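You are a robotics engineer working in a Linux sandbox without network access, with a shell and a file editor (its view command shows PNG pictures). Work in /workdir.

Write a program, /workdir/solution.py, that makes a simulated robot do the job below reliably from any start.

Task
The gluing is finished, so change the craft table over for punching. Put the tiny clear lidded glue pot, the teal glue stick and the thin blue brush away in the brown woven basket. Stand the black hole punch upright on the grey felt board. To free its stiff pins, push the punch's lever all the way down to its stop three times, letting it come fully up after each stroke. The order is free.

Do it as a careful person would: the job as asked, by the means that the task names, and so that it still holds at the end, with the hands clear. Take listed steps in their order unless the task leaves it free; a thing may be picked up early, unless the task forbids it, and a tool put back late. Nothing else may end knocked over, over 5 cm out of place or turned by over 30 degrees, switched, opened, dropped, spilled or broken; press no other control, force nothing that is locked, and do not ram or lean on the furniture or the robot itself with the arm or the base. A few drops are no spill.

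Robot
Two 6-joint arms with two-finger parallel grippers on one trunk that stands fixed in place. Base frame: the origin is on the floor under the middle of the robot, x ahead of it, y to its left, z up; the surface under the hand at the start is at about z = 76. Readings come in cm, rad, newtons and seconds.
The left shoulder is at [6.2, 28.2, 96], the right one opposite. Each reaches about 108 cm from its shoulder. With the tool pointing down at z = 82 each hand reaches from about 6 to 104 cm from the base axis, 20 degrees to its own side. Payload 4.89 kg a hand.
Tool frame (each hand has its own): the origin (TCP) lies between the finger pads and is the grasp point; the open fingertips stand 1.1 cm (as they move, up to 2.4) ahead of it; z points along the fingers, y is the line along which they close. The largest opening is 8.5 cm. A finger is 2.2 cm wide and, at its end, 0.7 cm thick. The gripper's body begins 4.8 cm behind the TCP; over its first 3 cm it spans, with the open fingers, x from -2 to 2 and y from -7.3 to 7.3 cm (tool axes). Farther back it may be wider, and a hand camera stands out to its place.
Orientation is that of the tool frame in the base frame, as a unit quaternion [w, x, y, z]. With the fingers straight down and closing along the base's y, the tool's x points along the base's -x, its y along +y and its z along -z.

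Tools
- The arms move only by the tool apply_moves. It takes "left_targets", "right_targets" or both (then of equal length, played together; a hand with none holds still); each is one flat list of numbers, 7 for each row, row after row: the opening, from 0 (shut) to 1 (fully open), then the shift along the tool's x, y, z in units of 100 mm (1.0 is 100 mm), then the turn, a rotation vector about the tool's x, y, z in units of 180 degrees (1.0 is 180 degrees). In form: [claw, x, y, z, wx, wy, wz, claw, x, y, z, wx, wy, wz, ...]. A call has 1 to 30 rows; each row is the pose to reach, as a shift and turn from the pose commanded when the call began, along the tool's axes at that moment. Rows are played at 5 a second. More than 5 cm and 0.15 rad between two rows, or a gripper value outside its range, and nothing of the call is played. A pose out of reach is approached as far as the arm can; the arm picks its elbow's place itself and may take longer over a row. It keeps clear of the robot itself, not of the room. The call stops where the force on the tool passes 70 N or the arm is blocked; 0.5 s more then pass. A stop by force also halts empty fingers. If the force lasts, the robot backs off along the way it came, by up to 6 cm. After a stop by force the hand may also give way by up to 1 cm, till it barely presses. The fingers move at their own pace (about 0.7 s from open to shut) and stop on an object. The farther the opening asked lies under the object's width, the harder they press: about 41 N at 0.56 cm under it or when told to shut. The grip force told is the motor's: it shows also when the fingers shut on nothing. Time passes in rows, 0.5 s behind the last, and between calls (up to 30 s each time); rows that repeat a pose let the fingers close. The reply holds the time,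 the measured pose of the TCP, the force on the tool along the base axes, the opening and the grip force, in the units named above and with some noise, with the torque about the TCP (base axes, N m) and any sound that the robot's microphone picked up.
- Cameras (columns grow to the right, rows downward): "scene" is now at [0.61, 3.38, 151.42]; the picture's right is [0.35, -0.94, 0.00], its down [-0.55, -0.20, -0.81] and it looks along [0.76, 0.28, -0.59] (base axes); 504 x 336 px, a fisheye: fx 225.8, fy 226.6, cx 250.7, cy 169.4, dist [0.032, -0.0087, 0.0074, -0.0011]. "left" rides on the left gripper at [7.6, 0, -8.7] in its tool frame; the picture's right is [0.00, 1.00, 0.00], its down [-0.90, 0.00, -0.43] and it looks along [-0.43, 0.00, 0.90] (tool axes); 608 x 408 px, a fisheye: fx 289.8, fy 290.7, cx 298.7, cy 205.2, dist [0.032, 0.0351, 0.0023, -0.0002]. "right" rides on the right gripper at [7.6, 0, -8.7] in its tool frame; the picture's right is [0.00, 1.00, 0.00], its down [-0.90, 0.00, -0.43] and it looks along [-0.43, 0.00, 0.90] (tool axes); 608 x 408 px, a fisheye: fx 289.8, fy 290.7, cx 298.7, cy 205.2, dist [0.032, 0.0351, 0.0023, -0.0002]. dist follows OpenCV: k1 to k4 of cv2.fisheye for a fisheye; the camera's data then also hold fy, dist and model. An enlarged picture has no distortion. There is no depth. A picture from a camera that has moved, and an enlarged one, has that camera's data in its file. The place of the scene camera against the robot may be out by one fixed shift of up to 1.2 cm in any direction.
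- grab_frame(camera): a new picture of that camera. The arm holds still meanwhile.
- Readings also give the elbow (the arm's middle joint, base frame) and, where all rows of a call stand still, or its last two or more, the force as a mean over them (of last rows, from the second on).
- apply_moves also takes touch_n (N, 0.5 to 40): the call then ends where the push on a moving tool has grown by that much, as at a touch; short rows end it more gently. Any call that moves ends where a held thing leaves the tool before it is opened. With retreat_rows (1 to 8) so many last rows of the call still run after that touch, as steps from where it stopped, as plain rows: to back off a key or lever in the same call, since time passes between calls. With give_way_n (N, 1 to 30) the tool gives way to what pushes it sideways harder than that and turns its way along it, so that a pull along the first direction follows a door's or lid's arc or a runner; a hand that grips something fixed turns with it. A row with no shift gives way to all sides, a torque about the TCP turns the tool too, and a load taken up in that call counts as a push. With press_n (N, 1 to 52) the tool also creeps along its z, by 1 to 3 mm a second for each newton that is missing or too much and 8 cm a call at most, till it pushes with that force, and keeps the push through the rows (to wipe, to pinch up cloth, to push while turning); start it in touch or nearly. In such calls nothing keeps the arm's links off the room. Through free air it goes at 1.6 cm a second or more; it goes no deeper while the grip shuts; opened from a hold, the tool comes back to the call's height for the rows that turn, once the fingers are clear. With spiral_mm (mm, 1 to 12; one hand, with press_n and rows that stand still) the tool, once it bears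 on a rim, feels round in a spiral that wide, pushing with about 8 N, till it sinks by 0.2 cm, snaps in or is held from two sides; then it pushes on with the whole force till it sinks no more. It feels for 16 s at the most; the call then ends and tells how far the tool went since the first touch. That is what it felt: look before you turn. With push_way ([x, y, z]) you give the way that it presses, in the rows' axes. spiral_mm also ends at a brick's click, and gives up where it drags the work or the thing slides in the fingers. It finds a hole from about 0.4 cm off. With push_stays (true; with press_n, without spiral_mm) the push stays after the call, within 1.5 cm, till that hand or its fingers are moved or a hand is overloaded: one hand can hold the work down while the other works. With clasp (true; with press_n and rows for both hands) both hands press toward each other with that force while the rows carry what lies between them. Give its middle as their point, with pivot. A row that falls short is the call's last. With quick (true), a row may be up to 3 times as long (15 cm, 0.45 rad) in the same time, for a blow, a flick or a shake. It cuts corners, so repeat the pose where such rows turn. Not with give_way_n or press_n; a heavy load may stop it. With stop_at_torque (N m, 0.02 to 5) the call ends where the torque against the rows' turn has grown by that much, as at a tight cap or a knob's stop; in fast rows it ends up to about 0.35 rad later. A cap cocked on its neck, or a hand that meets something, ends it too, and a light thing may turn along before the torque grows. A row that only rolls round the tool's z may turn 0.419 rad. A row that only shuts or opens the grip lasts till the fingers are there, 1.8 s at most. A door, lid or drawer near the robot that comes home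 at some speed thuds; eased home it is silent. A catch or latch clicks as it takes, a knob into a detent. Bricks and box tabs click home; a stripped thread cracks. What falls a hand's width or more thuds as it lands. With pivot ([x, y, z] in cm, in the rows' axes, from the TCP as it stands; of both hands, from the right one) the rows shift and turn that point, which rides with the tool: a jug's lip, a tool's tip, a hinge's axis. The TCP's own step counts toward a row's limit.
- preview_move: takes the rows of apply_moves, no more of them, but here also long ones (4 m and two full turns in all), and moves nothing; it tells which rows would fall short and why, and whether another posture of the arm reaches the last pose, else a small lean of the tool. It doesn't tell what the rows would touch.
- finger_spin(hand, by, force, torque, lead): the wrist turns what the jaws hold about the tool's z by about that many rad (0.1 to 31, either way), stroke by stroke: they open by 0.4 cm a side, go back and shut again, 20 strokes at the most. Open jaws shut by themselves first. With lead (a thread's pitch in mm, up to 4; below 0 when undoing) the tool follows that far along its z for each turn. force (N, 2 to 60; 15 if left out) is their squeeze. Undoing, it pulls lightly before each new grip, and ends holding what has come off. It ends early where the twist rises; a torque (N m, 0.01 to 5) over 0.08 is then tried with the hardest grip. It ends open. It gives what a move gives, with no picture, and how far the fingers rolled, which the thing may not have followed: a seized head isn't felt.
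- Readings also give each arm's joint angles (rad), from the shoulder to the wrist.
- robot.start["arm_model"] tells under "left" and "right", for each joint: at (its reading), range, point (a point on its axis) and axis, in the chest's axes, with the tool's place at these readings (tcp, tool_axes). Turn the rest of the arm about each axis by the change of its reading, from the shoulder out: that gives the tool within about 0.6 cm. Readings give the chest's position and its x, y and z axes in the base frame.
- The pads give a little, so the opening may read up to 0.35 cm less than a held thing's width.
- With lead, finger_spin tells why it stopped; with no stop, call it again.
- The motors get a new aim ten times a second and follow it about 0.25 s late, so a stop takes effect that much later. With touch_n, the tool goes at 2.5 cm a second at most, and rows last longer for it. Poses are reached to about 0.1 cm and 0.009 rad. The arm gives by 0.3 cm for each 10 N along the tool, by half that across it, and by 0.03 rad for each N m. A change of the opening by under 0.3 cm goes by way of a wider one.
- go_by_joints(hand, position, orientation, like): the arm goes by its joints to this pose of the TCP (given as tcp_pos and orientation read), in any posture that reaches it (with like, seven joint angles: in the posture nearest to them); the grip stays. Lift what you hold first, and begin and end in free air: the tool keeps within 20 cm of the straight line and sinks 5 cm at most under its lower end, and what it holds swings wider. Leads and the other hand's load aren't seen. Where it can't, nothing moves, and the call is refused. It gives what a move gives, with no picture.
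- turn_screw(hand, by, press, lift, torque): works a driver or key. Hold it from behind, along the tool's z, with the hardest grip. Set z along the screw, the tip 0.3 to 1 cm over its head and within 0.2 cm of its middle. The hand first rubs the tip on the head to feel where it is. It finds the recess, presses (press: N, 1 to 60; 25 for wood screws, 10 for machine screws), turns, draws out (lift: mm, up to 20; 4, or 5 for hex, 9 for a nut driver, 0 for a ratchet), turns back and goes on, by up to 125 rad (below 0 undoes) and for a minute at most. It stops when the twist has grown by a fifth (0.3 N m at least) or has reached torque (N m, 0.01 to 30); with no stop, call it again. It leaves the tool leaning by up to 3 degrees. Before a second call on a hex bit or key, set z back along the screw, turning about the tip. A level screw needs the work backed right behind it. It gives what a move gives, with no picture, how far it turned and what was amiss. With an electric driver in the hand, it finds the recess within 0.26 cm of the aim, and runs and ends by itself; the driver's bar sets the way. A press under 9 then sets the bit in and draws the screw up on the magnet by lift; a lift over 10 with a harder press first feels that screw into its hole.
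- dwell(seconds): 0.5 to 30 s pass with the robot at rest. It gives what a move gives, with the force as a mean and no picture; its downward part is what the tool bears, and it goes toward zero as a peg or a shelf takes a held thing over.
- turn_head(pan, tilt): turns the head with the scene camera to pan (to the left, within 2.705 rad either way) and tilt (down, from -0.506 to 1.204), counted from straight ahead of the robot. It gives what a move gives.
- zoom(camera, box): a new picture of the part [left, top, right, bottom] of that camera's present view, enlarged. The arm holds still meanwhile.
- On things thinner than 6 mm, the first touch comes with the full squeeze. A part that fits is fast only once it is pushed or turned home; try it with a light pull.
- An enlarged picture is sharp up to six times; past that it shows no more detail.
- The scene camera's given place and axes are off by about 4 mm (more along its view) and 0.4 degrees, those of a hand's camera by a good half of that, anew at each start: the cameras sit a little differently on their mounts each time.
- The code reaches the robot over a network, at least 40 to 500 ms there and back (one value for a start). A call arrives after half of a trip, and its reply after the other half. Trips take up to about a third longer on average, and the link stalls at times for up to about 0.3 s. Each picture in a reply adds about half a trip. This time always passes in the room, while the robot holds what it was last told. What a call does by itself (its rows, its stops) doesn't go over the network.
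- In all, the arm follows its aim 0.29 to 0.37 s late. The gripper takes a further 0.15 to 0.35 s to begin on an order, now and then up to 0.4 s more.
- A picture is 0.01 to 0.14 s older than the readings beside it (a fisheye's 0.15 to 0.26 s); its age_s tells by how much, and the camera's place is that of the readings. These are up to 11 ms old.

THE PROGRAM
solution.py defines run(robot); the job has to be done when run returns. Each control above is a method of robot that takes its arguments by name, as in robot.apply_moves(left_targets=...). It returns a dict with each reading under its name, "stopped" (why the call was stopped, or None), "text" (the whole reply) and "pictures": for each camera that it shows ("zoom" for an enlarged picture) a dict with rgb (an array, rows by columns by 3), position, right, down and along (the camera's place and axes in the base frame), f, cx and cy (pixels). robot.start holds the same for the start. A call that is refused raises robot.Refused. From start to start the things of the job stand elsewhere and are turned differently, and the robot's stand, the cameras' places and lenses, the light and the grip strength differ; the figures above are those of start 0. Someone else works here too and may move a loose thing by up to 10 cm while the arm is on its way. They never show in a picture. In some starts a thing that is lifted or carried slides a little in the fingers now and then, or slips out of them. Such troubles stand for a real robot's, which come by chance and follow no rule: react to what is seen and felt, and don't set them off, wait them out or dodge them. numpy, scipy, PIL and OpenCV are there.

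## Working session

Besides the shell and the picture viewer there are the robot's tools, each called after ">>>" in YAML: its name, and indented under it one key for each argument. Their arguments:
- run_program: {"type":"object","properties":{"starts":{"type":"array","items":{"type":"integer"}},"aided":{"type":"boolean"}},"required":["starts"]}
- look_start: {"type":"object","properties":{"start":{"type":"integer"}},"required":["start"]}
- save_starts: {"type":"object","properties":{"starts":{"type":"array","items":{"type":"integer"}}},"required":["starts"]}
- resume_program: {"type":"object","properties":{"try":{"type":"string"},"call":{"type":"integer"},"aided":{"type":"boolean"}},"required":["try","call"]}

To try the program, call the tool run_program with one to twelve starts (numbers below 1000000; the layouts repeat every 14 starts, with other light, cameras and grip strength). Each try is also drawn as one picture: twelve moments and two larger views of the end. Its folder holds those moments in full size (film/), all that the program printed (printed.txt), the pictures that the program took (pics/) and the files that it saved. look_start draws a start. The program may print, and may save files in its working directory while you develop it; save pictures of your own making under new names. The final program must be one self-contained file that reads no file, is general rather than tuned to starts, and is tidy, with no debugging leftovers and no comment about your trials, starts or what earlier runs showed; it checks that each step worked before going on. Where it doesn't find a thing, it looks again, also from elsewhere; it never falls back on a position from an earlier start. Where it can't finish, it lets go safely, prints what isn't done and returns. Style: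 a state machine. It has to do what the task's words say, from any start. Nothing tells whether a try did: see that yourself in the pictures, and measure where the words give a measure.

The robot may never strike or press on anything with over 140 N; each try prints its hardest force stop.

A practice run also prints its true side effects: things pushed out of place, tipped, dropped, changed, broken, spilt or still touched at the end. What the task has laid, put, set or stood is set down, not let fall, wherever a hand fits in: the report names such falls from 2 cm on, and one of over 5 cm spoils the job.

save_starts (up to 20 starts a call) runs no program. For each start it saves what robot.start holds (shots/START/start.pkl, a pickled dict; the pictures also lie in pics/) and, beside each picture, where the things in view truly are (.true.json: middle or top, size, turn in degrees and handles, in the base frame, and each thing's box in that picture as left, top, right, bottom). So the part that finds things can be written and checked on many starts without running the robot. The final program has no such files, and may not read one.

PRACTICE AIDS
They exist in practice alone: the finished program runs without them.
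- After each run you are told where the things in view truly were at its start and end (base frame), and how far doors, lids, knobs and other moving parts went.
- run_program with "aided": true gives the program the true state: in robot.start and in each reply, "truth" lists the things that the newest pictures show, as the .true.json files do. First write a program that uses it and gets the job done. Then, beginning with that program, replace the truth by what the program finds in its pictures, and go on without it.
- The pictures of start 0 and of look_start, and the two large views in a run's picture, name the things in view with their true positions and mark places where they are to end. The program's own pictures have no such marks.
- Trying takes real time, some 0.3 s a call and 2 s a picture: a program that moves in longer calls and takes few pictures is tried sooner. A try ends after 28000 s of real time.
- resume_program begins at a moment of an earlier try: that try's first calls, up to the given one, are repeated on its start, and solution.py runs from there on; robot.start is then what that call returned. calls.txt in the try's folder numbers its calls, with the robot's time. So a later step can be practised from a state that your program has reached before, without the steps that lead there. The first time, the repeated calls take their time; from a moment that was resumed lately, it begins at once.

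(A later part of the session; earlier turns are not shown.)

```bash
cd /workdir; sed -n 1,420p src/f_job*
```

```text
# ---------------------------------------------------------------------------- planning grips

@dataclass
class Grip:
    """How a small thing is taken: the tool's pose, the fingers' gaps and the thing's spheres in the tool's frame."""
    tool: np.ndarray
    opening: float
    width: float
    load: np.ndarray
    upright: bool


@dataclass
class Heap:
    """Things that already lie in the basket, as spheres."""
    spheres: np.ndarray

    def distance(self, points):
        gaps = np.linalg.norm(points[..., None, :] - self.spheres[:, :3], axis=-1) - self.spheres[:, 3]
        return gaps.min(-1, initial=np.inf)


def usable_poses(side, options, costs, opening, obstacles, lead_in, least=0.3):
    """The poses that are reachable and clear, also all along the shift lead_in, the cheapest first."""
    options = np.array(options)
    gaps = np.min([clearance(side, shifted(options, share * lead_in), opening, obstacles)
                   for share in np.linspace(0, 1, 6)], 0)
    total = np.where(gaps > least, np.array(costs) + 3 * np.maximum(0, 2.0 - gaps), np.inf)
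    if not np.isfinite(total.min()):
        raise Trouble("there is no room for the hand")
    return options[np.argsort(total)[:np.isfinite(total).sum()]]


def plan_grip(side, name, seen, obstacles, basket, contents):
    """The best grip from which the thing can also be set down in the basket."""
    radius, length = SHAPES[name]
    opening = 2 * radius + 2.0
    if seen.upright:
        depth = 1.3 if name == POT else 2.6
        tips = [(seen.centre + UP * (length / 2 - depth), yaw) for yaw in np.radians(np.arange(-165, 180, 15))]
    else:
        # The end on the camera's side will point up in the basket; the grip is near that end.
        offset = length / 2 - GRIP_FROM_END[name]
        floor = seen.centre[2] - radius + (0.3 if name == STICK else 0.0)
        tips = [(at_height(seen.centre + s * offset * seen.axis, floor), bearing(-s * seen.axis)) for s in (1, -1)]
    options, costs = [], []
    for (point, yaw), pitch in itertools.product(tips, (0.0, -0.12, 0.12, -0.25, 0.25, -0.4, 0.4)):
        tool = pose(point + UP * 1.1 * abs(math.sin(pitch)), yaw, pitch)
        options.append(shifted(tool, -fingertip(2 * radius) * tool_axes(tool)[:, 2]))
        wrong_end = not seen.upright and (point - seen.centre) @ seen.axis < 0
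        costs.append(0.3 * abs(yaw) + 12 * abs(pitch) + 5 * wrong_end)
    body = seen.centre + np.outer(np.linspace(-1, 1, round(length)) * max(0.0, length / 2 - radius), seen.axis)
    for tool in usable_poses(side, options, costs, opening, obstacles, HOVER * UP)[:10]:
        load = np.column_stack([(body - tool[:3]) @ tool_axes(tool), np.full(len(body), radius)])
        grip = Grip(tool, opening, 2 * radius, load, seen.upright)
        with contextlib.suppress(Trouble):
            plan_stowing(side, name, grip, basket, contents)
            return grip
    raise Trouble("no grip leads into the basket")


def plan_stowing(side, name, grip, basket, contents):
    """The tool's pose at which the held thing rests in the basket."""
    radius, heap = SHAPES[name][0], Heap(contents)
    if grip.upright:
        places = [(0.0, 2.1 * heading(turn), 0.0) for turn in np.radians(np.arange(0, 360, 45))]
        places += [(0.0, away * heading(0.0), 0.0) for away in (1.0, 1.5, 2.6)]
    else:
        places = [(incline, np.array([beyond, aside, 0.0]), 2.0 * rank)
                  for rank, (incline, beyond) in enumerate(LEANS[name]) for aside in (0.0, -1.2, 1.2)]
    options, costs = [], []
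    for yaw, (incline, offset, dislike) in itertools.product(np.radians(np.arange(-165, 180, 15)), places):
        tool = pose((0, 0, 0), yaw, grip.tool[4] + incline)
        riding = placed(grip.load, tool)[0]
        height = TABLE + np.interp(np.linalg.norm(offset), *BASKET_WALL.T) + radius
        foot = at_height(basket + Rotation.from_euler("z", yaw).apply(offset), height)
        options.append(shifted(tool, foot - riding[riding[:, 2].argmin()]))
        gap = heap.distance(riding + options[-1][:3]).min() - radius
        crowding = 2 * max(0.0, 2.0 - gap) + 10 * max(0.0, 0.6 - gap)
        costs.append(0.3 * abs(wrapped(yaw - grip.tool[3])) + 0.2 * abs(yaw) + crowding + dislike)
    return usable_poses(side, options, costs, grip.width + RELEASE_GAP, [Bowl(basket), heap], 12 * UP, least=-0.5)[0]


def pinch_pose(punch, hand_over, skew):
    """The pose that pinches the lever's front between the pads, skewed round the lever's normal."""
    level = pose(punch.centre + LEVER_PINCH[0] * punch.axis + LEVER_PINCH[1] * UP,
                 wrapped(bearing(-punch.axis) + hand_over * np.pi / 2), 0.0, hand_over * (np.pi / 2 - LEVER_SLOPE))
    matrix = tool_axes(level) @ Rotation.from_euler("y", skew).as_matrix()
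    tips = level[:3] + 1.2 * tool_axes(level)[:, 2]
    return pose_from_axes(tips - 1.2 * matrix[:, 2], matrix)


def turned_about(tool, point, angle):
    """The pose after a turn about the vertical through point."""
    offset = Rotation.from_euler("z", angle).apply(tool[:3] - point)
    return pose(point + offset, tool[3] + angle, tool[4], tool[5])


def carry_way(tool, punch, spot, angle):
    """Poses that carry the pinched punch just over the board's height to spot, turning it by angle."""
    count = math.ceil(max(level_distance(spot, punch.centre) / 2.0, abs(angle) / 0.08, 1))
    way = at_height(spot - punch.centre, 0.0)
    lift = UP * (TABLE + BOARD_HEIGHT + CARRY_GAP - punch.centre[2])
    return np.array([shifted(turned_about(tool, punch.centre, angle * share), lift + way * share)
                     for share in np.linspace(0, 1, count + 1)])


def backed_off(tool):
    return shifted(tool, -PINCH_RUN * tool_axes(tool)[:, 2])


def plan_carry(side, tool, posture, punch, spot, obstacles):
    """The cost and poses of the best way to the board; the cost is inf if there is none."""
    best = (np.inf, None)
    for angle in np.radians(np.arange(-180, 181, 15)):
        way = carry_way(tool, punch, spot, angle)
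        down = shifted(way[-1], -CARRY_GAP * UP)
        tools = np.vstack([way, down, backed_off(down), shifted(backed_off(down), 12 * UP)])
        gap = clearance(side, tools, PINCH_OPENING, obstacles, posture).min()
        joints = arm_solution(side, way, posture)[0]
        if gap > 1.0 and np.abs(np.diff(joints, axis=0)).max() < 0.45:
            cost = abs(angle) + max(0.0, 3.0 - gap) + 2 * max(0.0, 0.6 - np.abs(np.sin(joints[:, 4])).min())
            best = min(best, (cost, way), key=lambda option: option[0])
    return best


def plan_pinch(side, punch, spot, obstacles, failed_styles):
    """The pinch pose from which the punch can best be taken to spot, and its style: posture, hand_over, skew."""
    best = (np.inf, None, None)
    skews = sorted(np.arange(-10, 11) / 10, key=abs)
    for skew, hand_over, posture in itertools.product(skews, (1, -1), (1, -1)):
        tool, style = pinch_pose(punch, hand_over, skew), (posture, hand_over, skew)
        tools = np.array([tool, backed_off(tool), shifted(backed_off(tool), 10 * UP)])
        failures = sum(failed[:2] == style[:2] and abs(failed[2] - skew) < 0.25 for failed in failed_styles)
        cost = 5 * abs(skew) + 0.2 * (posture < 0) + 3 * failures
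        if cost < best[0] and clearance(side, tools, PINCH_OPENING, obstacles, posture).min() > 1.2:
            cost += plan_carry(side, tool, posture, punch, spot, obstacles)[0]
            best = min(best, (cost, tool, style), key=lambda option: option[0])
    if best[1] is None:
        raise Trouble("the lever cannot be reached")
    return best[1:]


# ---------------------------------------------------------------------------- the job

class Job:
    """The state machine: each state is a method that returns the next state."""

    def __init__(self, robot):
        self.link = Link(robot)
        self.left, self.right = Arm(self.link, "left"), Arm(self.link, "right")
        self.eyes = Eyes(self.left, self.right)
        self.open_tasks, self.failed_tasks = [POT, STICK, BRUSH, PUNCH, LEVER], []
        self.troubles = dict.fromkeys(self.open_tasks, 0)
        self.task = self.open_tasks[0]
        self.grip = self.stow_pose = self.pinch = self.pinch_style = self.push = self.lever_top = None
        self.failed_styles = []
        self.carrying = self.pinching = self.punch_rechecked = False
        self.strokes = 0

    def run(self):
        state = self.choose_task
        while state:
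            try:
                state = state()
            except Trouble as trouble:
                print(f"{self.task}: {trouble}")
                self.troubles[self.task] += 3 if isinstance(trouble, NotFound) else 1
                state = self.recover if self.troubles[self.task] < 2 * MOST_TROUBLES else self.give_up
            except OutOfCalls:
                self.link.calls_left = 60
                state = self.give_up
        undone = self.failed_tasks + self.open_tasks
        print("Not done: " + ", ".join(undone) if undone else "All done.")

    @property
    def arm(self):
        return self.right if self.task in (PUNCH, LEVER) else self.left

    def obstacles(self, but=None):
        known, posts = self.eyes.known, []
        if BASKET in known:
            posts.append(Post(known[BASKET].centre, BASKET_HANDLE_REACH, TABLE + BASKET_TOP))
        if STICK in known and but != STICK and known[STICK].upright:
            posts.append(Post(known[STICK].centre, STICK_RADIUS, TABLE + STICK_LENGTH))
        if PUNCH in known and but != PUNCH:
            posts.append(Post(known[PUNCH].centre, 7.8, known[PUNCH].centre[2] + 7.5))
        return posts

    def choose_task(self):
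        if not self.open_tasks:
            return self.finish
        self.task = self.open_tasks[0]
        if self.troubles[self.task] >= MOST_TROUBLES:
            self.failed_tasks.append(self.open_tasks.pop(0))
            return self.choose_task
        (self.left if self.arm is self.right else self.right).park()
        return {PUNCH: self.find_punch, LEVER: self.find_lever}.get(self.task, self.find_thing)

    def task_done(self):
        self.open_tasks.remove(self.task)
        return self.choose_task

    def finish(self):
        self.right.park()
        self.left.park()

    # ---- the three small things

    def find_thing(self):
        if BASKET not in self.eyes.known:
            self.eyes.find(BASKET)
        if self.troubles[self.task] and self.eyes.is_in_basket(self.task):
            return self.task_done
        self.eyes.find(self.task)
        return self.approach_thing

    def approach_thing(self):
        arm = self.left
        for _ in range(4):
            seen = self.eyes.known[self.task]
            self.grip = plan_grip(arm.side, self.task, seen, self.obstacles(but=self.task),
                                  self.eyes.known[BASKET].centre, self.eyes.contents(but=self.task))
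            arm.travel(shifted(self.grip.tool, HOVER * UP))
            closer = self.eyes.glance(self.task, SHAPES[self.task][1] / 2 + 5)
            if closer is None:
                raise Trouble("it is no longer where it was")
            if closer.agrees_with(seen):
                self.grip.tool = shifted(self.grip.tool, closer.centre - seen.centre)
                return self.reach_down
        raise Trouble("it keeps being somewhere else")

    def reach_down(self):
        """Brings the fingers down on both sides of the thing; for the thin brush, down to the surface."""
        arm, grip = self.left, self.grip
        arm.opening = grip.opening
        arm.move(pose(grip.tool[:3] + HOVER * UP, *arm.tool[3:]))
        arm.move(shifted(arm.tool, (1.8 - HOVER) * UP), step=1.0, guard=3.0)
        touched = arm.feel(-(2.6 if self.task == BRUSH else 1.8) * UP, 2.0, step=0.15 if self.task == BRUSH else 0.3)
        if self.task == BRUSH and not touched:
            raise Trouble("no surface was felt under it")
        if self.task == POT and arm.tool[2] > grip.tool[2] + 0.7:
            raise Trouble("a finger came down on it")
        return self.grasp_thing

    def grasp_thing(self):
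        arm, grip = self.left, self.grip
        width = arm.set_opening(0.0)
        if not 0.3 * grip.width < width < grip.width + 0.7:
            raise Trouble(f"the fingers closed to {width:.1f} cm")
        arm.load, grip.tool, self.carrying = grip.load, arm.tool, True
        arm.move(shifted(arm.tool, 4 * UP), step=1.2)
        return self.carry_thing

    def carry_thing(self):
        """Takes the thing over the basket with the camera looking down, and makes sure of the basket's place."""
        arm = self.left
        for _ in range(4):
            if not arm.is_holding():
                raise Trouble("the fingers are empty")
            basket = self.eyes.known[BASKET].centre
            self.stow_pose = plan_stowing(arm.side, self.task, self.grip, basket, self.eyes.contents(but=self.task))
            arm.travel(arm.raised(pose(self.stow_pose[:3], self.stow_pose[3], self.grip.tool[4]), 1))
            closer = (self.eyes.glance(BASKET, 16.0) or self.eyes.find(BASKET)).centre
            if level_distance(closer, basket) < 1.5:
                self.stow_pose = shifted(self.stow_pose, closer - basket)
                return self.set_thing_down
        raise Trouble("the basket keeps being somewhere else")

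    def set_thing_down(self):
        arm, goal = self.left, self.stow_pose
        arm.travel(arm.raised(goal, 1))
        arm.move(pose(at_height(goal, arm.tool[2]), *arm.tool[3:]))
        if not arm.is_holding():
            raise Trouble("the fingers are empty")
        if not arm.feel(UP * (goal[2] + 1.5 - arm.tool[2]), 2.5, step=0.5):
            arm.feel(-2.1 * UP, 1.3)
        if arm.tool[2] > goal[2] + 3.0:
            raise Trouble("it met something above the basket's floor")
        self.eyes.note_stowed(self.task, np.column_stack([placed(arm.load, arm.tool)[0], arm.load[:, 3]]))
        self.let_go()
        return self.check_basket

    def let_go(self):
        """Opens the fingers just enough and draws the hand clear."""
        arm = self.arm
        arm.set_opening(PINCH_OPENING if self.pinching else min(FULL_OPENING, arm.read("gripper_width") + RELEASE_GAP))
        arm.load, self.carrying = None, False
        arm.move(shifted(arm.tool, -(PINCH_RUN if self.pinching else 1.5) * tool_axes(arm.tool)[:, 2]), step=1.0)
        self.pinching = False
        arm.move(arm.raised(arm.tool, arm.posture), step=2.0)

    def check_basket(self):
        if not self.eyes.is_in_basket(self.task):
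            raise Trouble("it is not to be seen in the basket")
        del self.eyes.known[self.task]
        return self.task_done

    # ---- the punch

    def find_punch(self):
        earlier = self.eyes.known.get(PUNCH)
        self.eyes.find(BOARD)
        punch = self.eyes.find(PUNCH)
        self.punch_rechecked = earlier is not None and punch.agrees_with(earlier)
        return self.task_done if self.eyes.punch_is_on_board() else self.approach_lever

    def approach_lever(self):
        arm, known = self.right, self.eyes.known
        self.pinch, self.pinch_style = plan_pinch(arm.side, known[PUNCH], known[BOARD].centre,
                                                  self.obstacles(but=PUNCH), self.failed_styles)
        arm.opening = PINCH_OPENING
        arm.travel(backed_off(self.pinch), self.pinch_style[0])
        # The view from the side is the less sure one, so two measurements from above overrule it.
        if not self.punch_rechecked and not self.eyes.punch_looks_unmoved():
            self.pinch_style = None
            raise Trouble("it may have been moved")
        return self.pinch_lever

    def pinch_lever(self):
        arm = self.right
        self.pinching = True
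        arm.move(pose(self.pinch[:3], *arm.tool[3:]), step=1.0, guard=4.0)
        width = arm.set_opening(0.0)
        if not 0.4 < width < 1.8:
            raise Trouble(f"the fingers closed to {width:.1f} cm")
        arm.load = np.zeros((0, 4))
        return self.carry_punch

    def carry_punch(self):
        arm, known = self.right, self.eyes.known
        for _ in range(3):
            punch, board = known[PUNCH], known[BOARD]
            _, way = plan_carry(arm.side, arm.tool, arm.posture, punch, board.centre, self.obstacles(but=PUNCH))
            if way is None:
                raise Trouble("there is no way to the board")
            turn = way[-1][3] - arm.tool[3]
            self.carrying = True
            arm.move(way[0], step=0.8)
            arm.move(*way[1:], step=2.1, turn=0.1)
            known[PUNCH] = Sighting(board.centre + CARRY_GAP * UP, heading(bearing(punch.axis) + turn))
            if not self.eyes.glance_at_board():
                return self.set_punch_down
        raise Trouble("the board keeps being somewhere else")

    def set_punch_down(self):
        if not self.right.feel(-(CARRY_GAP + 0.8) * UP, 3.0, step=0.25):
            raise Trouble("the board was not felt under it")
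        self.let_go()
        return self.check_punch

    def check_punch(self):
        self.eyes.find(BOARD)
        self.eyes.find(PUNCH)
        if not self.eyes.punch_is_on_board():
            raise Trouble("it does not stand on the board")
        return self.task_done

    # ---- the strokes

    def find_lever(self):
        earlier = self.eyes.known.get(PUNCH)
        self.punch_rechecked = False
        if self.troubles[LEVER] or PUNCH in self.failed_tasks:
            self.punch_rechecked = self.eyes.find(PUNCH).agrees_with(earlier or Sighting(np.zeros(3)))
        if PUNCH not in self.failed_tasks and not self.eyes.punch_is_on_board():
            self.open_tasks.insert(0, PUNCH)
            return self.choose_task
        return self.approach_lever_top

    def approach_lever_top(self):
        arm, punch = self.right, self.eyes.known[PUNCH]
        top = punch.centre + LEVER_PUSH[0] * punch.axis + (LEVER_PUSH[1] + fingertip(0)) * UP
        options = [pose(top, wrapped(bearing(punch.axis) + turn)) for turn in np.arange(4) * np.pi / 2]
        costs = [abs(tool[3]) * 0.3 + index % 2 for index, tool in enumerate(options)]
        self.push = usable_poses(arm.side, options, costs, 0.0, self.obstacles(but=PUNCH), 4 * UP)[0]
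        arm.opening = 0.0
        arm.travel(shifted(self.push, 4 * UP))
        self.push = pose(self.push[:3], *arm.tool[3:])
        if not self.punch_rechecked and not self.eyes.punch_looks_unmoved():
            raise Trouble("the punch may have been moved")
        arm.move(shifted(self.push, 0.8 * UP), step=1.0, guard=4.0)
        self.lever_top = self.touch_lever()
        return self.stroke_lever

    def touch_lever(self):
        """Touches the lever lightly and returns the TCP's height there."""
        if not self.right.feel(-1.6 * UP, 2.0, step=0.15):
            raise Trouble("the lever was not felt")
        return self.right.read("tcp_pos")[2]

    def push_to(self, z):
        """Aims the TCP at height z; returns the force and the height that it comes to."""
        arm = self.right
        goal = pose(at_height(arm.tool, z), *arm.tool[3:])
        arm.play([*between(arm.tool, goal, 0.45, 1.0), goal, goal])
        return arm.read("mean force")[2], arm.read("tcp_pos")[2]

    def stroke_lever(self):
        """Pushes till more force moves the lever no further."""
        aim = self.lever_top - LEVER_TRAVEL - 1.0
        force, height = self.push_to(aim)
        at_stop = False
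        while not at_stop and force < 52 and aim > self.lever_top - 6:
            aim -= 0.35
            earlier_height = height
            force, height = self.push_to(aim)
            at_stop = force > 25 and earlier_height - height < 0.08
        if not at_stop or self.lever_top - height < 0.7 * LEVER_TRAVEL:
            raise Trouble(f"the lever went down {self.lever_top - height:.1f} cm under {force:.0f} N")
        return self.release_lever

    def release_lever(self):
        self.right.move(shifted(self.push, 1.0 * UP), step=0.6)
        if self.touch_lever() < self.lever_top - 0.3:
            raise Trouble("the lever did not come up")
        self.strokes += 1
        return self.stroke_lever if self.strokes < 3 else self.leave_lever
```

```bash
cd /workdir; sed -n 420,470p src/f_job*; cat src/e_eyes.py; cat dev/harness.py; cat dev/build.sh; cat dev/data.py
```

```text
    def leave_lever(self):
        """Lifts the fingers off the lever and sees that the punch still stands on the board."""
        self.open_tasks.remove(LEVER)
        self.right.move(shifted(self.push, 4 * UP), step=2.0)
        if PUNCH not in self.failed_tasks and not self.eyes.punch_looks_unmoved():
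            self.open_tasks.append(PUNCH)
        return self.choose_task

    # ---- trouble

    def recover(self):
        """Decides how to go on after trouble, by what the hand still holds."""
        if self.pinch_style:
            self.failed_styles.append(self.pinch_style)
        if self.carrying:
            self.eyes.known[self.task].centre = at_height(self.arm.tool, self.eyes.known[self.task].centre[2])
        if not self.arm.is_holding():
            return self.back_off
        return self.carry_thing if self.task != PUNCH and self.troubles[self.task] < MOST_TROUBLES else self.put_down

    def put_down(self):
        """Sets the held thing down: a small one where it was taken, the punch where it is."""
        if not self.pinching:
            self.arm.travel(shifted(self.grip.tool, 3 * UP))
        self.arm.feel(-4.5 * UP, 3.0, step=0.25)
        return self.back_off

    def back_off(self):
        self.let_go()
        return self.choose_task

    def give_up(self):
        """Ends the job: sets down what is held and lets go, as far as the arm still can."""
        with contextlib.suppress(Trouble, OutOfCalls):
            if self.arm.is_holding():
                self.put_down()
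            self.let_go()


def run(robot):
    Job(robot).run()


# ---------------------------------------------------------------------------- searching the table

@dataclass
class Search:
    """How a thing is looked for, and from what quality on a sighting is worth a closer look, or sure."""
    side: str
    spot: object
    height: float
    half_span: float
    distance: float
    possible: float
    sure: float


SEARCHES = {
    POT: Search("left", spot_pot, 1.0, 11.0, 27.0, 1.1, 1.2),
    STICK: Search("left", spot_stick, 5.0, 14.0, 36.0, 0.3, 0.65),
    BRUSH: Search("left", spot_brush, 0.5, 16.0, 36.0, 0.3, 0.7),
    BASKET: Search("left", spot_basket, 8.0, 15.0, 32.0, 0.14, 0.165),
    BOARD: Search("right", spot_board, 1.0, 26.0, 52.0, 1.4, 1.9),
    PUNCH: Search("right", spot_punch, 3.0, 12.0, 32.0, 0.4, 0.45),
}
# Overlapping parts of the table that together cover each hand's reach.
LOOKOUTS = {"left": ((55, 24), (84, 18), (60, 0), (58, 50), (82, 44), (80, -6)),
            "right": ((52, -6), (52, -42), (50, -66), (78, -42), (78, -10))}
LOOKOUT_SPAN, LOOKOUT_DISTANCE = 25.0, 50.0


class Eyes:
    """Finds things with the cameras and remembers where each was last seen."""

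    def __init__(self, left, right):
        self.link, self.arms = left.link, {"left": left, "right": right}
        self.known, self.stowed, self.overviews = {}, {}, {}
        self.close_view = None

    def surest(self, name, view, near, half_span):
        search = SEARCHES[name]
        found = search.spot(view, near, half_span)
        return found[0] if found and found[0].quality > search.sure else None

    def guesses(self, name):
        """Places to look at closely: the last known one, then what kept and new overviews suggest."""
        search = SEARCHES[name]
        lookouts = LOOKOUTS[search.side]
        kept = [lookout for lookout in lookouts if lookout in self.overviews]
        lookouts = sorted(lookouts, key=lambda lookout: lookout in kept)
        if name in self.known:
            last = self.known[name].centre
            kept, lookouts = [], sorted(lookouts, key=lambda lookout: level_distance(lookout, last))
            yield last
        for lookout, is_new in [(each, False) for each in kept] + [(each, True) for each in lookouts]:
            middle = at_height(lookout, TABLE)
            if is_new:
                self.overviews[lookout] = self.arms[search.side].look(middle, LOOKOUT_SPAN, LOOKOUT_DISTANCE)
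            for seen in search.spot(self.overviews[lookout], middle, LOOKOUT_SPAN + 3)[:2]:
                if seen.quality > search.possible:
                    yield seen.centre

    def look_closely(self, name, place):
        """Looks down on place, again if the thing shows off to the side; None if it is not there."""
        search = SEARCHES[name]
        for _ in range(3):
            place = at_height(place, TABLE)
            self.close_view = self.arms[search.side].look(place + search.height * UP, search.half_span, search.distance)
            found = search.spot(self.close_view, place, search.half_span + 1)
            if not found or found[0].quality < search.possible:
                return None
            if level_distance(found[0].centre, place) < 0.3 * search.half_span:
                return found[0] if found[0].quality > search.sure else None
            place = found[0].centre
        return None

    def measure_punch(self, place):
        """The punch's exact place and turn, from the close view and two slanted ones; None if they disagree."""
        if BOARD in self.known and self.beyond_board(place) < 0:
            place = at_height(place, TABLE + BOARD_HEIGHT)
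        search = SEARCHES[PUNCH]
        views = [self.close_view] + [
            self.arms[search.side].look(place + search.height * UP, search.half_span, search.distance, azimuth, 0.7)
            for azimuth in (0.8, -0.8)]
        punch = fit_punch(views, place, np.arange(8) * np.pi / 4)
        return punch if punch.quality > 0.22 else None

    def find(self, name):
        for place in self.guesses(name):
            try:
                seen = self.look_closely(name, place)
                if seen and name == PUNCH:
                    seen = self.measure_punch(seen.centre)
            except OutOfSight:
                continue
            if seen:
                self.known[name] = seen
                return seen
        raise NotFound(f"the {name} is nowhere to be seen")

    def glance(self, name, half_span):
        """Looks for a thing near its known place from where the hand is now; None if it does not show."""
        search, place = SEARCHES[name], at_height(self.known[name].centre, TABLE)
        seen = self.surest(name, self.arms[search.side].picture(place + search.height * UP, half_span), place, half_span)
        if seen:
            self.known[name] = seen
        return seen

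    def glance_at_board(self):
        """Follows the board if the head's camera shows that it has been moved; returns whether it has."""
        place = at_height(self.known[BOARD].centre, TABLE)
        seen = self.surest(BOARD, self.link.head_view(place, 30.0), place, 12.0)
        moved = seen is not None and level_distance(seen.centre, place) > 2.5
        if moved:
            self.known[BOARD] = seen
        return moved

    def punch_looks_unmoved(self):
        """Whether the view from where the hand is now agrees with the punch's known place."""
        punch = self.known[PUNCH]
        seen = fit_punch([self.arms["right"].picture(punch.centre + 3 * UP, 11.0)], punch.centre, [bearing(punch.axis)])
        return seen.quality > 0.17 and seen.agrees_with(punch)

    def beyond_board(self, points):
        board = self.known[BOARD]
        offsets = points - board.centre
        return beyond_board(offsets[..., 0], offsets[..., 1], board.axis)

    def punch_is_on_board(self):
        punch = self.known[PUNCH]
        base = punch.centre + Rotation.from_euler("z", bearing(punch.axis)).apply(PUNCH_PARTS[0])
        return self.beyond_board(base).max() < 0

    def is_in_basket(self, name):
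        """Looks into the basket, from the sides too if the thing does not show from above."""
        search = SEARCHES[BASKET]
        floor = self.find(BASKET).centre + BASKET_FLOOR * UP
        for azimuth in (None, 0.0, 1.5):
            view = self.close_view if azimuth is None else self.arms["left"].look(
                floor + 4 * UP, search.half_span, search.distance + 4, azimuth, 0.3)
            if any(seen.quality > SEARCHES[name].possible and level_distance(seen.centre, floor) < 6.5
                   for seen in SEARCHES[name].spot(view, floor, 12.0)):
                return True
        return False

    def note_stowed(self, name, spheres):
        self.stowed[name] = spheres - [*self.known[BASKET].centre, 0.0]

    def contents(self, but):
        """Spheres round what else has been put in the basket."""
        others = [spheres for name, spheres in self.stowed.items() if name != but]
        return np.vstack([np.zeros((0, 4)), *others]) + [*self.known[BASKET].centre, 0.0]


# ---- practice harness
import json
LOG=[]; TAG=['']
_call=Link.call
def call(self,control,**a):
    r=_call(self,control,**a)
    if r.get('stopped') and 'as much as was asked' not in r['stopped']: print('   [stop]',r['clock'],r['stopped'])
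    for k in r:
        if 'sound' in k: print('   [sound]',r['clock'],r[k])
    if control in('zoom','grab_frame'):
        s=a['camera']
        LOG.append(dict(tag=TAG[0],side=s,clock=self.readings['clock'],tcp=self.readings.get(s+'_tcp_pos'),quat=self.readings.get(s+'_orientation'),width=self.readings.get(s+'_gripper_width')))
        json.dump(LOG,open('log.json','w'))
    return r
Link.call=call
def note(*a): print(*a,file=open('trace.txt','a'))
def _wrap(n):
    f=getattr(Job,n)
    def g(self):
        TAG[0]=n+' '+self.task; note(self.link.readings['clock'],MOST_CALLS-self.link.calls_left,len(LOG),TAG[0],np.round(self.arm.tool,2),self.arm.read('gripper_width')); return f(self)
    setattr(Job,n,g)
for _n in 'find_thing approach_thing reach_down grasp_thing carry_thing set_thing_down let_go check_basket find_punch approach_lever pinch_lever carry_punch set_punch_down check_punch find_lever stroke_lever release_lever leave_lever recover finish give_up'.split(): _wrap(_n)
def _spy(n,f):
    def g(*a):
        r=f(*a); note('      ',len(LOG)-1,n,[(np.round(s.centre,2).tolist(),'U' if s.upright else round(math.degrees(bearing(s.axis)),1),round(float(s.quality),2)) for s in (r[:2] if isinstance(r,list) else [r])]); return r
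    return g
for _n,_s in SEARCHES.items(): _s.spot=_spy(_n,_s.spot)
fit_punch=_spy('fit',fit_punch)
cd /workdir; cat src/a_head.py src/b_kin.py src/c_arm.py src/d_view.py src/e_detect.py src/e_eyes.py src/f_job.py $1 > solution.py; python3 -m py_compile solution.py && rm -rf __pycache__; grep -n DEBUG solution.py
import json,glob,os,cv2,numpy as np
from scipy.spatial.transform import Rotation
def pics(run):
    """(tag, picture dict, log entry, file) of each picture of a run."""
    log=json.load(open(f'{run}/log.json')); fs=[f for f in sorted(glob.glob(f'{run}/pics/*.png')) if not os.path.basename(f).startswith('000')]
    assert len(fs)==len(log),(run,len(fs),len(log))
    for f,l in zip(fs,log): yield l['tag'],f,l
def load(f):
    d=json.load(open(f[:-4]+'.json')); d={k:(np.array(v) if isinstance(v,list) else v) for k,v in d.items()}
    d['rgb']=cv2.imread(f)[:,:,::-1].copy(); return d
def sheet(ims,cols,W,out='/workdir/dev/t.png',labels=None):
    o=[]
    for i,im in enumerate(ims):
        if im.ndim==2: im=np.dstack([im]*3)
        if im.dtype!=np.uint8: im=np.clip(im*255,0,255).astype(np.uint8)
        im=cv2.resize(im[:,:,::-1],(W,int(W*im.shape[0]/im.shape[1])),interpolation=cv2.INTER_AREA if W<im.shape[1] else cv2.INTER_LINEAR).copy()
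        if labels: cv2.putText(im,str(labels[i]),(3,14),0,0.5,(0,255,255),1)
        o.append(im)
    H=max(i.shape[0] for i in o); o=[np.pad(i,((0,H-i.shape[0]),(0,0),(0,0))) for i in o]
    while len(o)%cols: o.append(o[0]*0)
    cv2.imwrite(out,np.vstack([np.hstack(o[i:i+cols]) for i in range(0,len(o),cols)]))
def src(*names):
    import __main__ as m
    for n in names: exec(open(f'/workdir/src/{n}.py').read(),m.__dict__)
def view(f,l):
    import __main__ as m
    d=load(f)
    if l['side']=='scene': return m.View(d)
    tool=m.pose_from_axes(np.array(l['tcp']),Rotation.from_quat(l['quat'],scalar_first=True).as_matrix())
    return m.View(d,tool,min(8.5,l['width']))
RUNS=[f'/workdir/runs/009_start{s}' for s in range(1,13)]
def T(l,n): return np.array(l['truth'][n]['centre'])
np.set_printoptions(precision=2,suppress=True,linewidth=170)
```

```bash
cd /workdir; cat src/d_view.py src/e_detect.py
```

```text
# ---------------------------------------------------------------------------- pictures

def project(camera, points):
    """Pixel places of base-frame points."""
    local = (points - camera["position"]) @ np.array([camera["right"], camera["down"], camera["along"]]).T
    if camera.get("model") == "fisheye":
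        off_axis = np.maximum(np.hypot(local[..., 0], local[..., 1]), 1e-9)
        angle = np.arctan2(off_axis, local[..., 2])
        scale = angle * np.polyval([*camera["dist"][::-1], 1.0], angle ** 2) / off_axis
    else:
        scale = 1 / np.maximum(local[..., 2], 1e-3)
    focus = np.array([camera["f"], camera.get("fy", camera["f"])])
    return local[..., :2] * scale[..., None] * focus + [camera["cx"], camera["cy"]]


def outline(camera, points):
    """The convex outline of points in the picture."""
    return cv2.convexHull(np.clip(project(camera, points), -4000, 4000).astype(np.float32))[:, 0]


def blurred(image, sigma):
    return cv2.GaussianBlur(image.astype(np.float32), (0, 0), sigma)


def halved(image):
    return cv2.resize(image, None, fx=0.5, fy=0.5, interpolation=cv2.INTER_AREA)


def correlated(image, kernel):
    return cv2.filter2D(image.astype(np.float32), -1, kernel.astype(np.float32), borderType=cv2.BORDER_CONSTANT)


def ramp(value, zero, one):
    return np.clip((value - zero) / (one - zero), 0, 1)


def warmth(colour):
    """0 for grey, above it for brown and yellow, below it for blue."""
    return (colour[..., 0] - colour[..., 2]) / (colour[..., 0] + colour[..., 2] + 0.02)


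def box(xs, ys, zs):
    return np.array([(x, y, z) for x in xs for y in ys for z in zs], float)


def hand_outlines(opening, load):
    """Corners of convex shapes that cover what a hand's camera sees of the hand and its load."""
    half, tip = opening / 2, fingertip(opening)
    finger = box((-1.25, 1.25), (half - 0.1, half + 1.5), (tip + 0.1, tip - 4.2))
    linkage = np.vstack([box((-1.9, 1.9), (half, half + 3.0), (tip - 3.8,)), box((-2.0, 2.0), (2.0, 7.3), (-5.0, -7.5))])
    parts = [part * [1, side, 1] for part in (finger, linkage) for side in (1, -1)]
    parts.append(box((-2.3, 2.3), (-4.0, 4.0), (-4.8, -7.5)))
    if load is not None and len(load):
        parts.append((load[:, None, :3] + load[:, None, 3:] * box(*[(-1.1, 1.1)] * 3)).reshape(-1, 3))
    return parts


class View:
    """An enlarged picture, scaled so that white is 1, with a mask of what the robot's hand leaves free."""

    def __init__(self, data, tool=None, opening=FULL_OPENING, load=None):
        self.camera, self.eye = data, np.array(data["position"], float)
        self.free = np.ones(data["rgb"].shape[:2], np.uint8)
        if tool is not None:
            for part in hand_outlines(opening, load):
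                cv2.fillConvexPoly(self.free, outline(data, placed(part, tool)[0]).astype(np.int32), 0)
        colours = blurred(data["rgb"], 1.5)[self.free > 0]
        paleness = colours.min(1)
        low, high = np.percentile(paleness, [88, 99])
        self.colour = data["rgb"].astype(np.float32) / (colours[(paleness >= low) & (paleness <= high)].mean(0) + 1)

    def plan(self, centre, half_span, step):
        return Plan(self, centre, half_span, step)

    def ray(self, pixel):
        camera = self.camera
        way = ((pixel[0] - camera["cx"]) * np.array(camera["right"]) + (pixel[1] - camera["cy"]) * np.array(camera["down"])
               + camera["f"] * np.array(camera["along"]))
        return way / np.linalg.norm(way)

    def lifted(self, point, z):
        """The point at height z that lies on the same line of sight."""
        return self.eye + (point - self.eye) * (z - self.eye[2]) / (point[..., 2:] - self.eye[2])

    def sample(self, image, points):
        pixels = project(self.camera, points).astype(np.float32)
        return cv2.remap(image, pixels[..., 0], pixels[..., 1], cv2.INTER_LINEAR)


class Plan:
    """A view redrawn to scale on the level plane through centre; rows run along x, columns along y."""

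    def __init__(self, view, centre, half_span, step):
        self.step = step
        offsets = step * np.arange(-round(half_span / step), round(half_span / step) + 1)
        self.points = centre + np.stack([*np.meshgrid(offsets, offsets, indexing="ij"), np.zeros((len(offsets),) * 2)], -1)
        pixels_per_step = step * view.camera["f"] / np.linalg.norm(centre - view.eye)
        self.colour = view.sample(blurred(view.colour, max(0.3, 0.4 * pixels_per_step)), self.points)
        self.seen = ndimage.binary_erosion(view.sample(view.free.astype(np.float32), self.points) > 0.99, iterations=2)
        self.brightness = self.colour.mean(-1)

    def offsets(self, reach):
        """The x and y offsets, in cm, of a kernel's cells."""
        line = self.step * np.arange(-math.ceil(reach / self.step), math.ceil(reach / self.step) + 1)
        return np.meshgrid(line, line, indexing="ij")

    def mean_over(self, image, kernel, least_seen=0.5, factor=1.0):
        """The mean of image times factor under kernel round each cell; nan where too little of it is seen."""
        kernel = kernel / kernel.sum()
        share = correlated(self.seen, kernel)
        return np.where(share > least_seen, correlated(image * self.seen, kernel * factor) / np.maximum(share, 0.01), np.nan)

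    def detail(self, fine, coarse, soft):
        """Brightness against the surroundings, squashed so that faint and strong lines count alike."""
        level = np.log(self.brightness + 0.03)
        detail = blurred(level, fine / self.step) - blurred(level, coarse / self.step)
        return detail / (np.abs(detail) + soft) * self.seen

    def peak(self, score):
        """The best score and its place."""
        cell = np.unravel_index(np.nan_to_num(score, nan=-np.inf).argmax(), score.shape)
        return np.nan_to_num(score[cell], nan=-np.inf), self.points[cell]


# ---------------------------------------------------------------------------- finding things in pictures

# Each spot_ function searches half_span round near, on a surface at near's height, and returns
# its sightings, the likeliest first.

def ranked(sightings):
    return sorted(sightings, key=lambda seen: -seen.quality)


def band(radii, middle, width):
    return np.exp(-((radii - middle) / width) ** 2)


def spot_basket(view, near, half_span):
    """The basket, by its rim: paler than the weave, with evenly spaced lashings."""
    plan = view.plan(near + BASKET_RIM_HEIGHT * UP, half_span + 11, 0.1)
    x, y = plan.offsets(11.0)
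    radii, angles = np.hypot(x, y), np.arctan2(y, x)
    rim, weave = band(radii, 9.65, 0.45), band(radii, 8.4, 0.4)
    detail = plan.detail(0.1, 0.4, 0.15)
    lashings = np.hypot(*(plan.mean_over(detail, rim, 0.35, wave(BASKET_LASHINGS * angles)) for wave in (np.cos, np.sin)))
    red, green = plan.colour[..., 0], plan.colour[..., 1]
    brown = np.clip((red - green) / (red + green + 0.02), 0, 0.2)
    browner_inside = plan.mean_over(brown, weave, 0.35) - plan.mean_over(brown, rim, 0.35)
    quality, place = plan.peak(lashings + 2 * browner_inside)
    return [Sighting(at_height(place, near[2]), UP, quality)]


def beyond_board(x, y, axis):
    """How far the offsets x, y from the board's middle lie outside its edge; below 0 inside."""
    lengthwise, crosswise = np.abs(x * axis[0] + y * axis[1]), np.abs(y * axis[0] - x * axis[1])
    return np.maximum(lengthwise - BOARD_SIZE[0] / 2, crosswise - BOARD_SIZE[1] / 2)


def spot_board(view, near, half_span):
    """The middle of the felt board's top: a grey rectangle without checks."""
    plan = view.plan(near + BOARD_HEIGHT * UP, half_span + 18, 0.25)
    colour = blurred(plan.colour, 1.2)
    brightness = colour.mean(-1)
    tinted = np.maximum(ramp(np.abs(warmth(colour)), 0.04, 0.09), ramp(brightness, 0.85, 0.95))
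    felt = 1 - 2 * ndimage.grey_closing(tinted, size=13)
    plan.seen &= brightness > 0.25
    found = []
    for angle in np.radians(np.arange(0, 180, 5)):
        beyond = beyond_board(*plan.offsets(20.0), heading(angle))
        quality, place = plan.peak(plan.mean_over(felt, beyond < 0, 0.4) + plan.mean_over(felt, np.abs(beyond + 1) < 1, 0.4)
                                   - plan.mean_over(felt, np.abs(beyond - 1) < 1, 0.3))
        found.append(Sighting(place, heading(angle), quality))
    return ranked(found)[:1]


def spot_pot(view, near, half_span):
    """The upright pot, by its lid: concentric edges, and a pale rim round a darker ring."""
    plan = view.plan(near + POT_HEIGHT * UP, half_span, 0.05)
    x, y = plan.offsets(1.4)
    radii, angles = np.hypot(x, y), np.arctan2(y, x)
    detail, rim_shows = plan.detail(0.04, 0.13, 0.02), []
    for eighth in range(8):
        sector = np.floor(angles / (np.pi / 4)) % 8 == eighth
        rim, ring = band(radii, 1.17, 0.06) * sector, band(radii, 0.96, 0.06) * sector
        rim_shows.append(correlated(detail, rim / rim.sum() - ring / ring.sum()))
    slope_x, slope_y = np.gradient(blurred(np.log(plan.brightness + 0.03), 0.7), plan.step)
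    edges = (slope_x + 1j * slope_y) ** 2 / (slope_x ** 2 + slope_y ** 2 + 0.01) * plan.seen
    circles = band(radii, 1.1, 0.2) * np.exp(2j * angles)
    concentric = (correlated(edges.real, circles.real) + correlated(edges.imag, circles.imag)) / np.abs(circles).sum()
    score = np.sort(rim_shows, 0)[:6].mean(0) + 1.5 * concentric
    peaks = (score == ndimage.maximum_filter(score, 41)) & (score > 0.5)
    return ranked(Sighting(place - UP * POT_HEIGHT / 2, UP, quality) for place, quality in zip(plan.points[peaks], score[peaks]))


def patches(plan, mask, least_area, bridged):
    """The points of each patch of mask; gaps narrower than bridged do not part a patch."""
    mask = mask & plan.seen
    labels, count = ndimage.label(ndimage.maximum_filter(mask, round(bridged / plan.step) + 1))
    areas = ndimage.sum_labels(mask, labels, np.arange(count + 1)) * plan.step ** 2
    return [plan.points[mask & (labels == label)] for label in np.flatnonzero(areas > least_area)]


def long_axis(points):
    return heading(bearing(np.linalg.svd(points - points.mean(0), full_matrices=False)[2][0]))


def level_hull(points):
    return cv2.convexHull(points[:, :2].astype(np.float32))


def hull_middle(hull, z):
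    moments = cv2.moments(hull)
    return np.array([moments["m10"] / moments["m00"], moments["m01"] / moments["m00"], z])


def match_cap(view, patch, z, axis):
    """Lays the stick's cap, centred at height z, over a patch; the quality is the share that they have in common."""
    across = heading(bearing(axis) + np.pi / 2)
    circle = np.array([math.cos(a) * across + math.sin(a) * np.cross(axis, across) for a in np.arange(16) * np.pi / 8])
    cap = np.vstack([along * axis + STICK_RADIUS * share * circle for along, share in STICK_CAP_PROFILE])
    seen, level = level_hull(patch), patch[0, 2]
    centre = target = view.lifted(hull_middle(seen, level), z)
    for _ in range(3):
        model = level_hull(view.lifted(centre + cap, level))
        centre = centre + target - view.lifted(hull_middle(model, level), z)
    common = cv2.intersectConvexConvex(model, seen)[0]
    quality = common / (cv2.contourArea(model) + cv2.contourArea(seen) - common)
    return Sighting(centre - axis * (STICK_LENGTH - STICK_CAP) / 2, axis, quality)


def spot_stick(view, near, half_span):
    """The glue stick, upright or lying, by its teal cap."""
    plan = view.plan(near + STICK_LENGTH / 2 * UP, half_span, 0.08)
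    red, green, blue = np.moveaxis(plan.colour + 0.02, -1, 0)
    tinged = ndimage.binary_opening((red < 0.87 * green) & (blue > 0.8 * green) & (blue < 1.25 * green), iterations=3)
    teal = ndimage.binary_propagation(tinged & (red < 0.68 * green), mask=tinged)
    found = []
    for patch in patches(plan, teal, 1.5, 0.2):
        upright = match_cap(view, patch, near[2] + STICK_LENGTH - STICK_CAP / 2, UP)
        lying = [match_cap(view, patch, near[2] + STICK_RADIUS, way * long_axis(patch)) for way in (1, -1)]
        found += ranked([upright, min(lying, key=lambda seen: body_tint(view, seen))])[:1]
    return ranked(found)


def body_tint(view, stick):
    """How unlike an even white it is where the lying stick's body would be."""
    across = np.cross(UP, stick.axis)
    points = np.array([[stick.centre + along * stick.axis + aside * across for along in np.linspace(-4.4, 0.2, 24)]
                       for aside in np.linspace(-0.7, 0.7, 5)])
    colour = view.sample(blurred(view.colour, 1.0), points)
    return np.maximum(warmth(colour), 0).mean() + 0.2 * ramp(colour.mean(-1), 0.4, 0.1).mean()


def spot_brush(view, near, half_span):
    """The lying brush, by its handle: a thin blue line that is thickest toward the ferrule."""
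    plan = view.plan(near + 2 * BRUSH_RADIUS * UP, half_span, 0.06)
    red, green, blue = np.moveaxis(plan.colour + 0.02, -1, 0)
    found = []
    for patch in patches(plan, (blue > 1.25 * green) & (blue > 1.35 * red), 0.4, 1.0):
        axis, offsets = long_axis(patch), patch - patch.mean(0)
        if (offsets @ axis).min() + (offsets @ axis).max() > 0:
            axis = -axis
        if (offsets @ np.cross(UP, axis)).std() < 0.3:
            ferrule = patch.mean(0) + (offsets @ axis).max() * axis
            quality = 1 - abs(np.ptp(offsets @ axis) / BRUSH_HANDLE - 1)
            found.append(Sighting(ferrule - axis * (BRUSH_HANDLE - BRUSH_LENGTH / 2), axis, quality))
    return ranked(found)


def punch_parts():
    """Corners of the convex parts of the punch: x toward the lever's free end, z above its foot."""
    base = np.vstack([box((-5.25, 5.25), (-4.9, 4.9), (0.0, 1.2)), box((-4.4, 4.4), (-5.75, 5.75), (0.0, 1.2)),
                      box((-4.7, 4.7), (-5.2, 5.2), (1.6,))])
    block = box((-4.3, -0.25), (-5.1, 5.1), (1.6, 3.7))
    profile = [(-3.2, 3.8), (-2.2, 4.65), (-0.8, 5.45), (1.0, 6.15), (2.7, 6.65), (4.3, 7.0)]
    ribs = [np.vstack([box((x,), (-5.3, 5.3), (z - 0.55, z)), box((x + 0.3,), (-2.0, 2.0), (z + 0.3,))]) for x, z in profile]
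    return [base, np.vstack([block, *ribs[:3]]), np.vstack(ribs[2:])]


PUNCH_PARTS = punch_parts()


def punch_likeness(colour):
    """1 where a picture is untinted and either very dark or, like the glossy lever, without texture."""
    brightness = colour.mean(-1)
    level = np.log(brightness + 0.15)
    roughness = blurred(np.abs(blurred(level, 0.6) - blurred(level, 1.6)), 2.0)
    plain = ndimage.grey_dilation(ramp(roughness / np.percentile(roughness, 60), 0.42, 0.22), size=7)
    return np.minimum(np.maximum(plain, ramp(brightness, 0.33, 0.22)), ramp(warmth(blurred(colour, 1.0)), 0.24, 0.14))


class PunchEvidence:
    """Scores places of the punch by how well its outline follows the edges in a view."""

    def __init__(self, view, near):
        self.camera = view.camera
        colour, self.free = halved(view.colour), halved(view.free.astype(np.float32))
        likeness = punch_likeness(colour)
        darkness = ramp(np.log(colour.mean(-1) + 0.03), -0.3, -1.7)
        pixels_per_cm = 0.5 * view.camera["f"] / np.linalg.norm(near - view.eye)
        self.contrast = (self.standing_out(likeness, 1.5 * pixels_per_cm) + self.standing_out(likeness, 0.35 * pixels_per_cm)
                         + self.standing_out(darkness, 0.2 * pixels_per_cm)) / 3

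    def standing_out(self, image, sigma):
        around = blurred(image * self.free, sigma) / np.maximum(blurred(self.free, sigma), 0.01)
        return (image - around) * self.free / (0.4 * sigma)

    def covered(self, foot, angle):
        turn = Rotation.from_euler("z", angle).as_matrix()
        mask = np.zeros(self.free.shape, np.uint8)
        for part in PUNCH_PARTS:
            corners = (outline(self.camera, foot + part @ turn.T) - 0.5) * 8
            cv2.fillConvexPoly(mask, corners.astype(np.int32), 1, shift=4)
        return mask

    def score(self, foot, angle):
        """Near 1 where all of the outline lies on edges of full contrast."""
        mask = self.covered(foot, angle)
        return cv2.mean(self.contrast, mask)[0] * math.sqrt(cv2.countNonZero(mask)) / 3.8


def fit_punch(views, near, angles):
    """The place and turn of the upright punch that match the views best, searched from near at each of angles."""
    evidence = [PunchEvidence(view, near) for view in views]

    def scores(guess):
        return np.array([each.score(at_height(guess, near[2]), guess[2] / 6) for each in evidence])

    def refined(guess, size, tries):
        simplex = guess + np.vstack([np.zeros(3), size * np.eye(3)])
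        return optimize.minimize(lambda trial: -scores(trial).mean(), guess, method="Nelder-Mead",
                                 options={"initial_simplex": simplex, "maxfev": tries, "xatol": 0.03, "fatol": 1e-3})

    fits = sorted((refined(np.array([near[0], near[1], 6 * angle]), 1.5, 60) for angle in angles), key=lambda fit: fit.fun)
    best = min((refined(fit.x, 0.5, 70) for fit in fits[:3]), key=lambda fit: fit.fun).x
    return Sighting(at_height(best, near[2]), heading(best[2] / 6), (scores(best).mean() + scores(best).min()) / 2)


def spot_punch(view, near, half_span):
    """The punch's rough place: a dark lump of its size that is not the robot's own stand."""
    plan = view.plan(near + 4.5 * UP, half_span + 11, 0.25)
    likeness = view.sample(cv2.resize(punch_likeness(halved(view.colour)), view.free.shape[::-1]), plan.points)
    plan.seen &= np.linalg.norm(view.lifted(plan.points, 0.0)[..., :2], axis=-1) > FOOT_RADIUS
    radii = np.hypot(*plan.offsets(12.0))
    quality, place = plan.peak(plan.mean_over(likeness - ramp(plan.brightness, 0.6, 0.9), radii < 5.5, 0.6)
                               - plan.mean_over(likeness, np.abs(radii - 9.5) < 1.5, 0.3))
    return [Sighting(at_height(place, near[2]), UP, quality)]
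```

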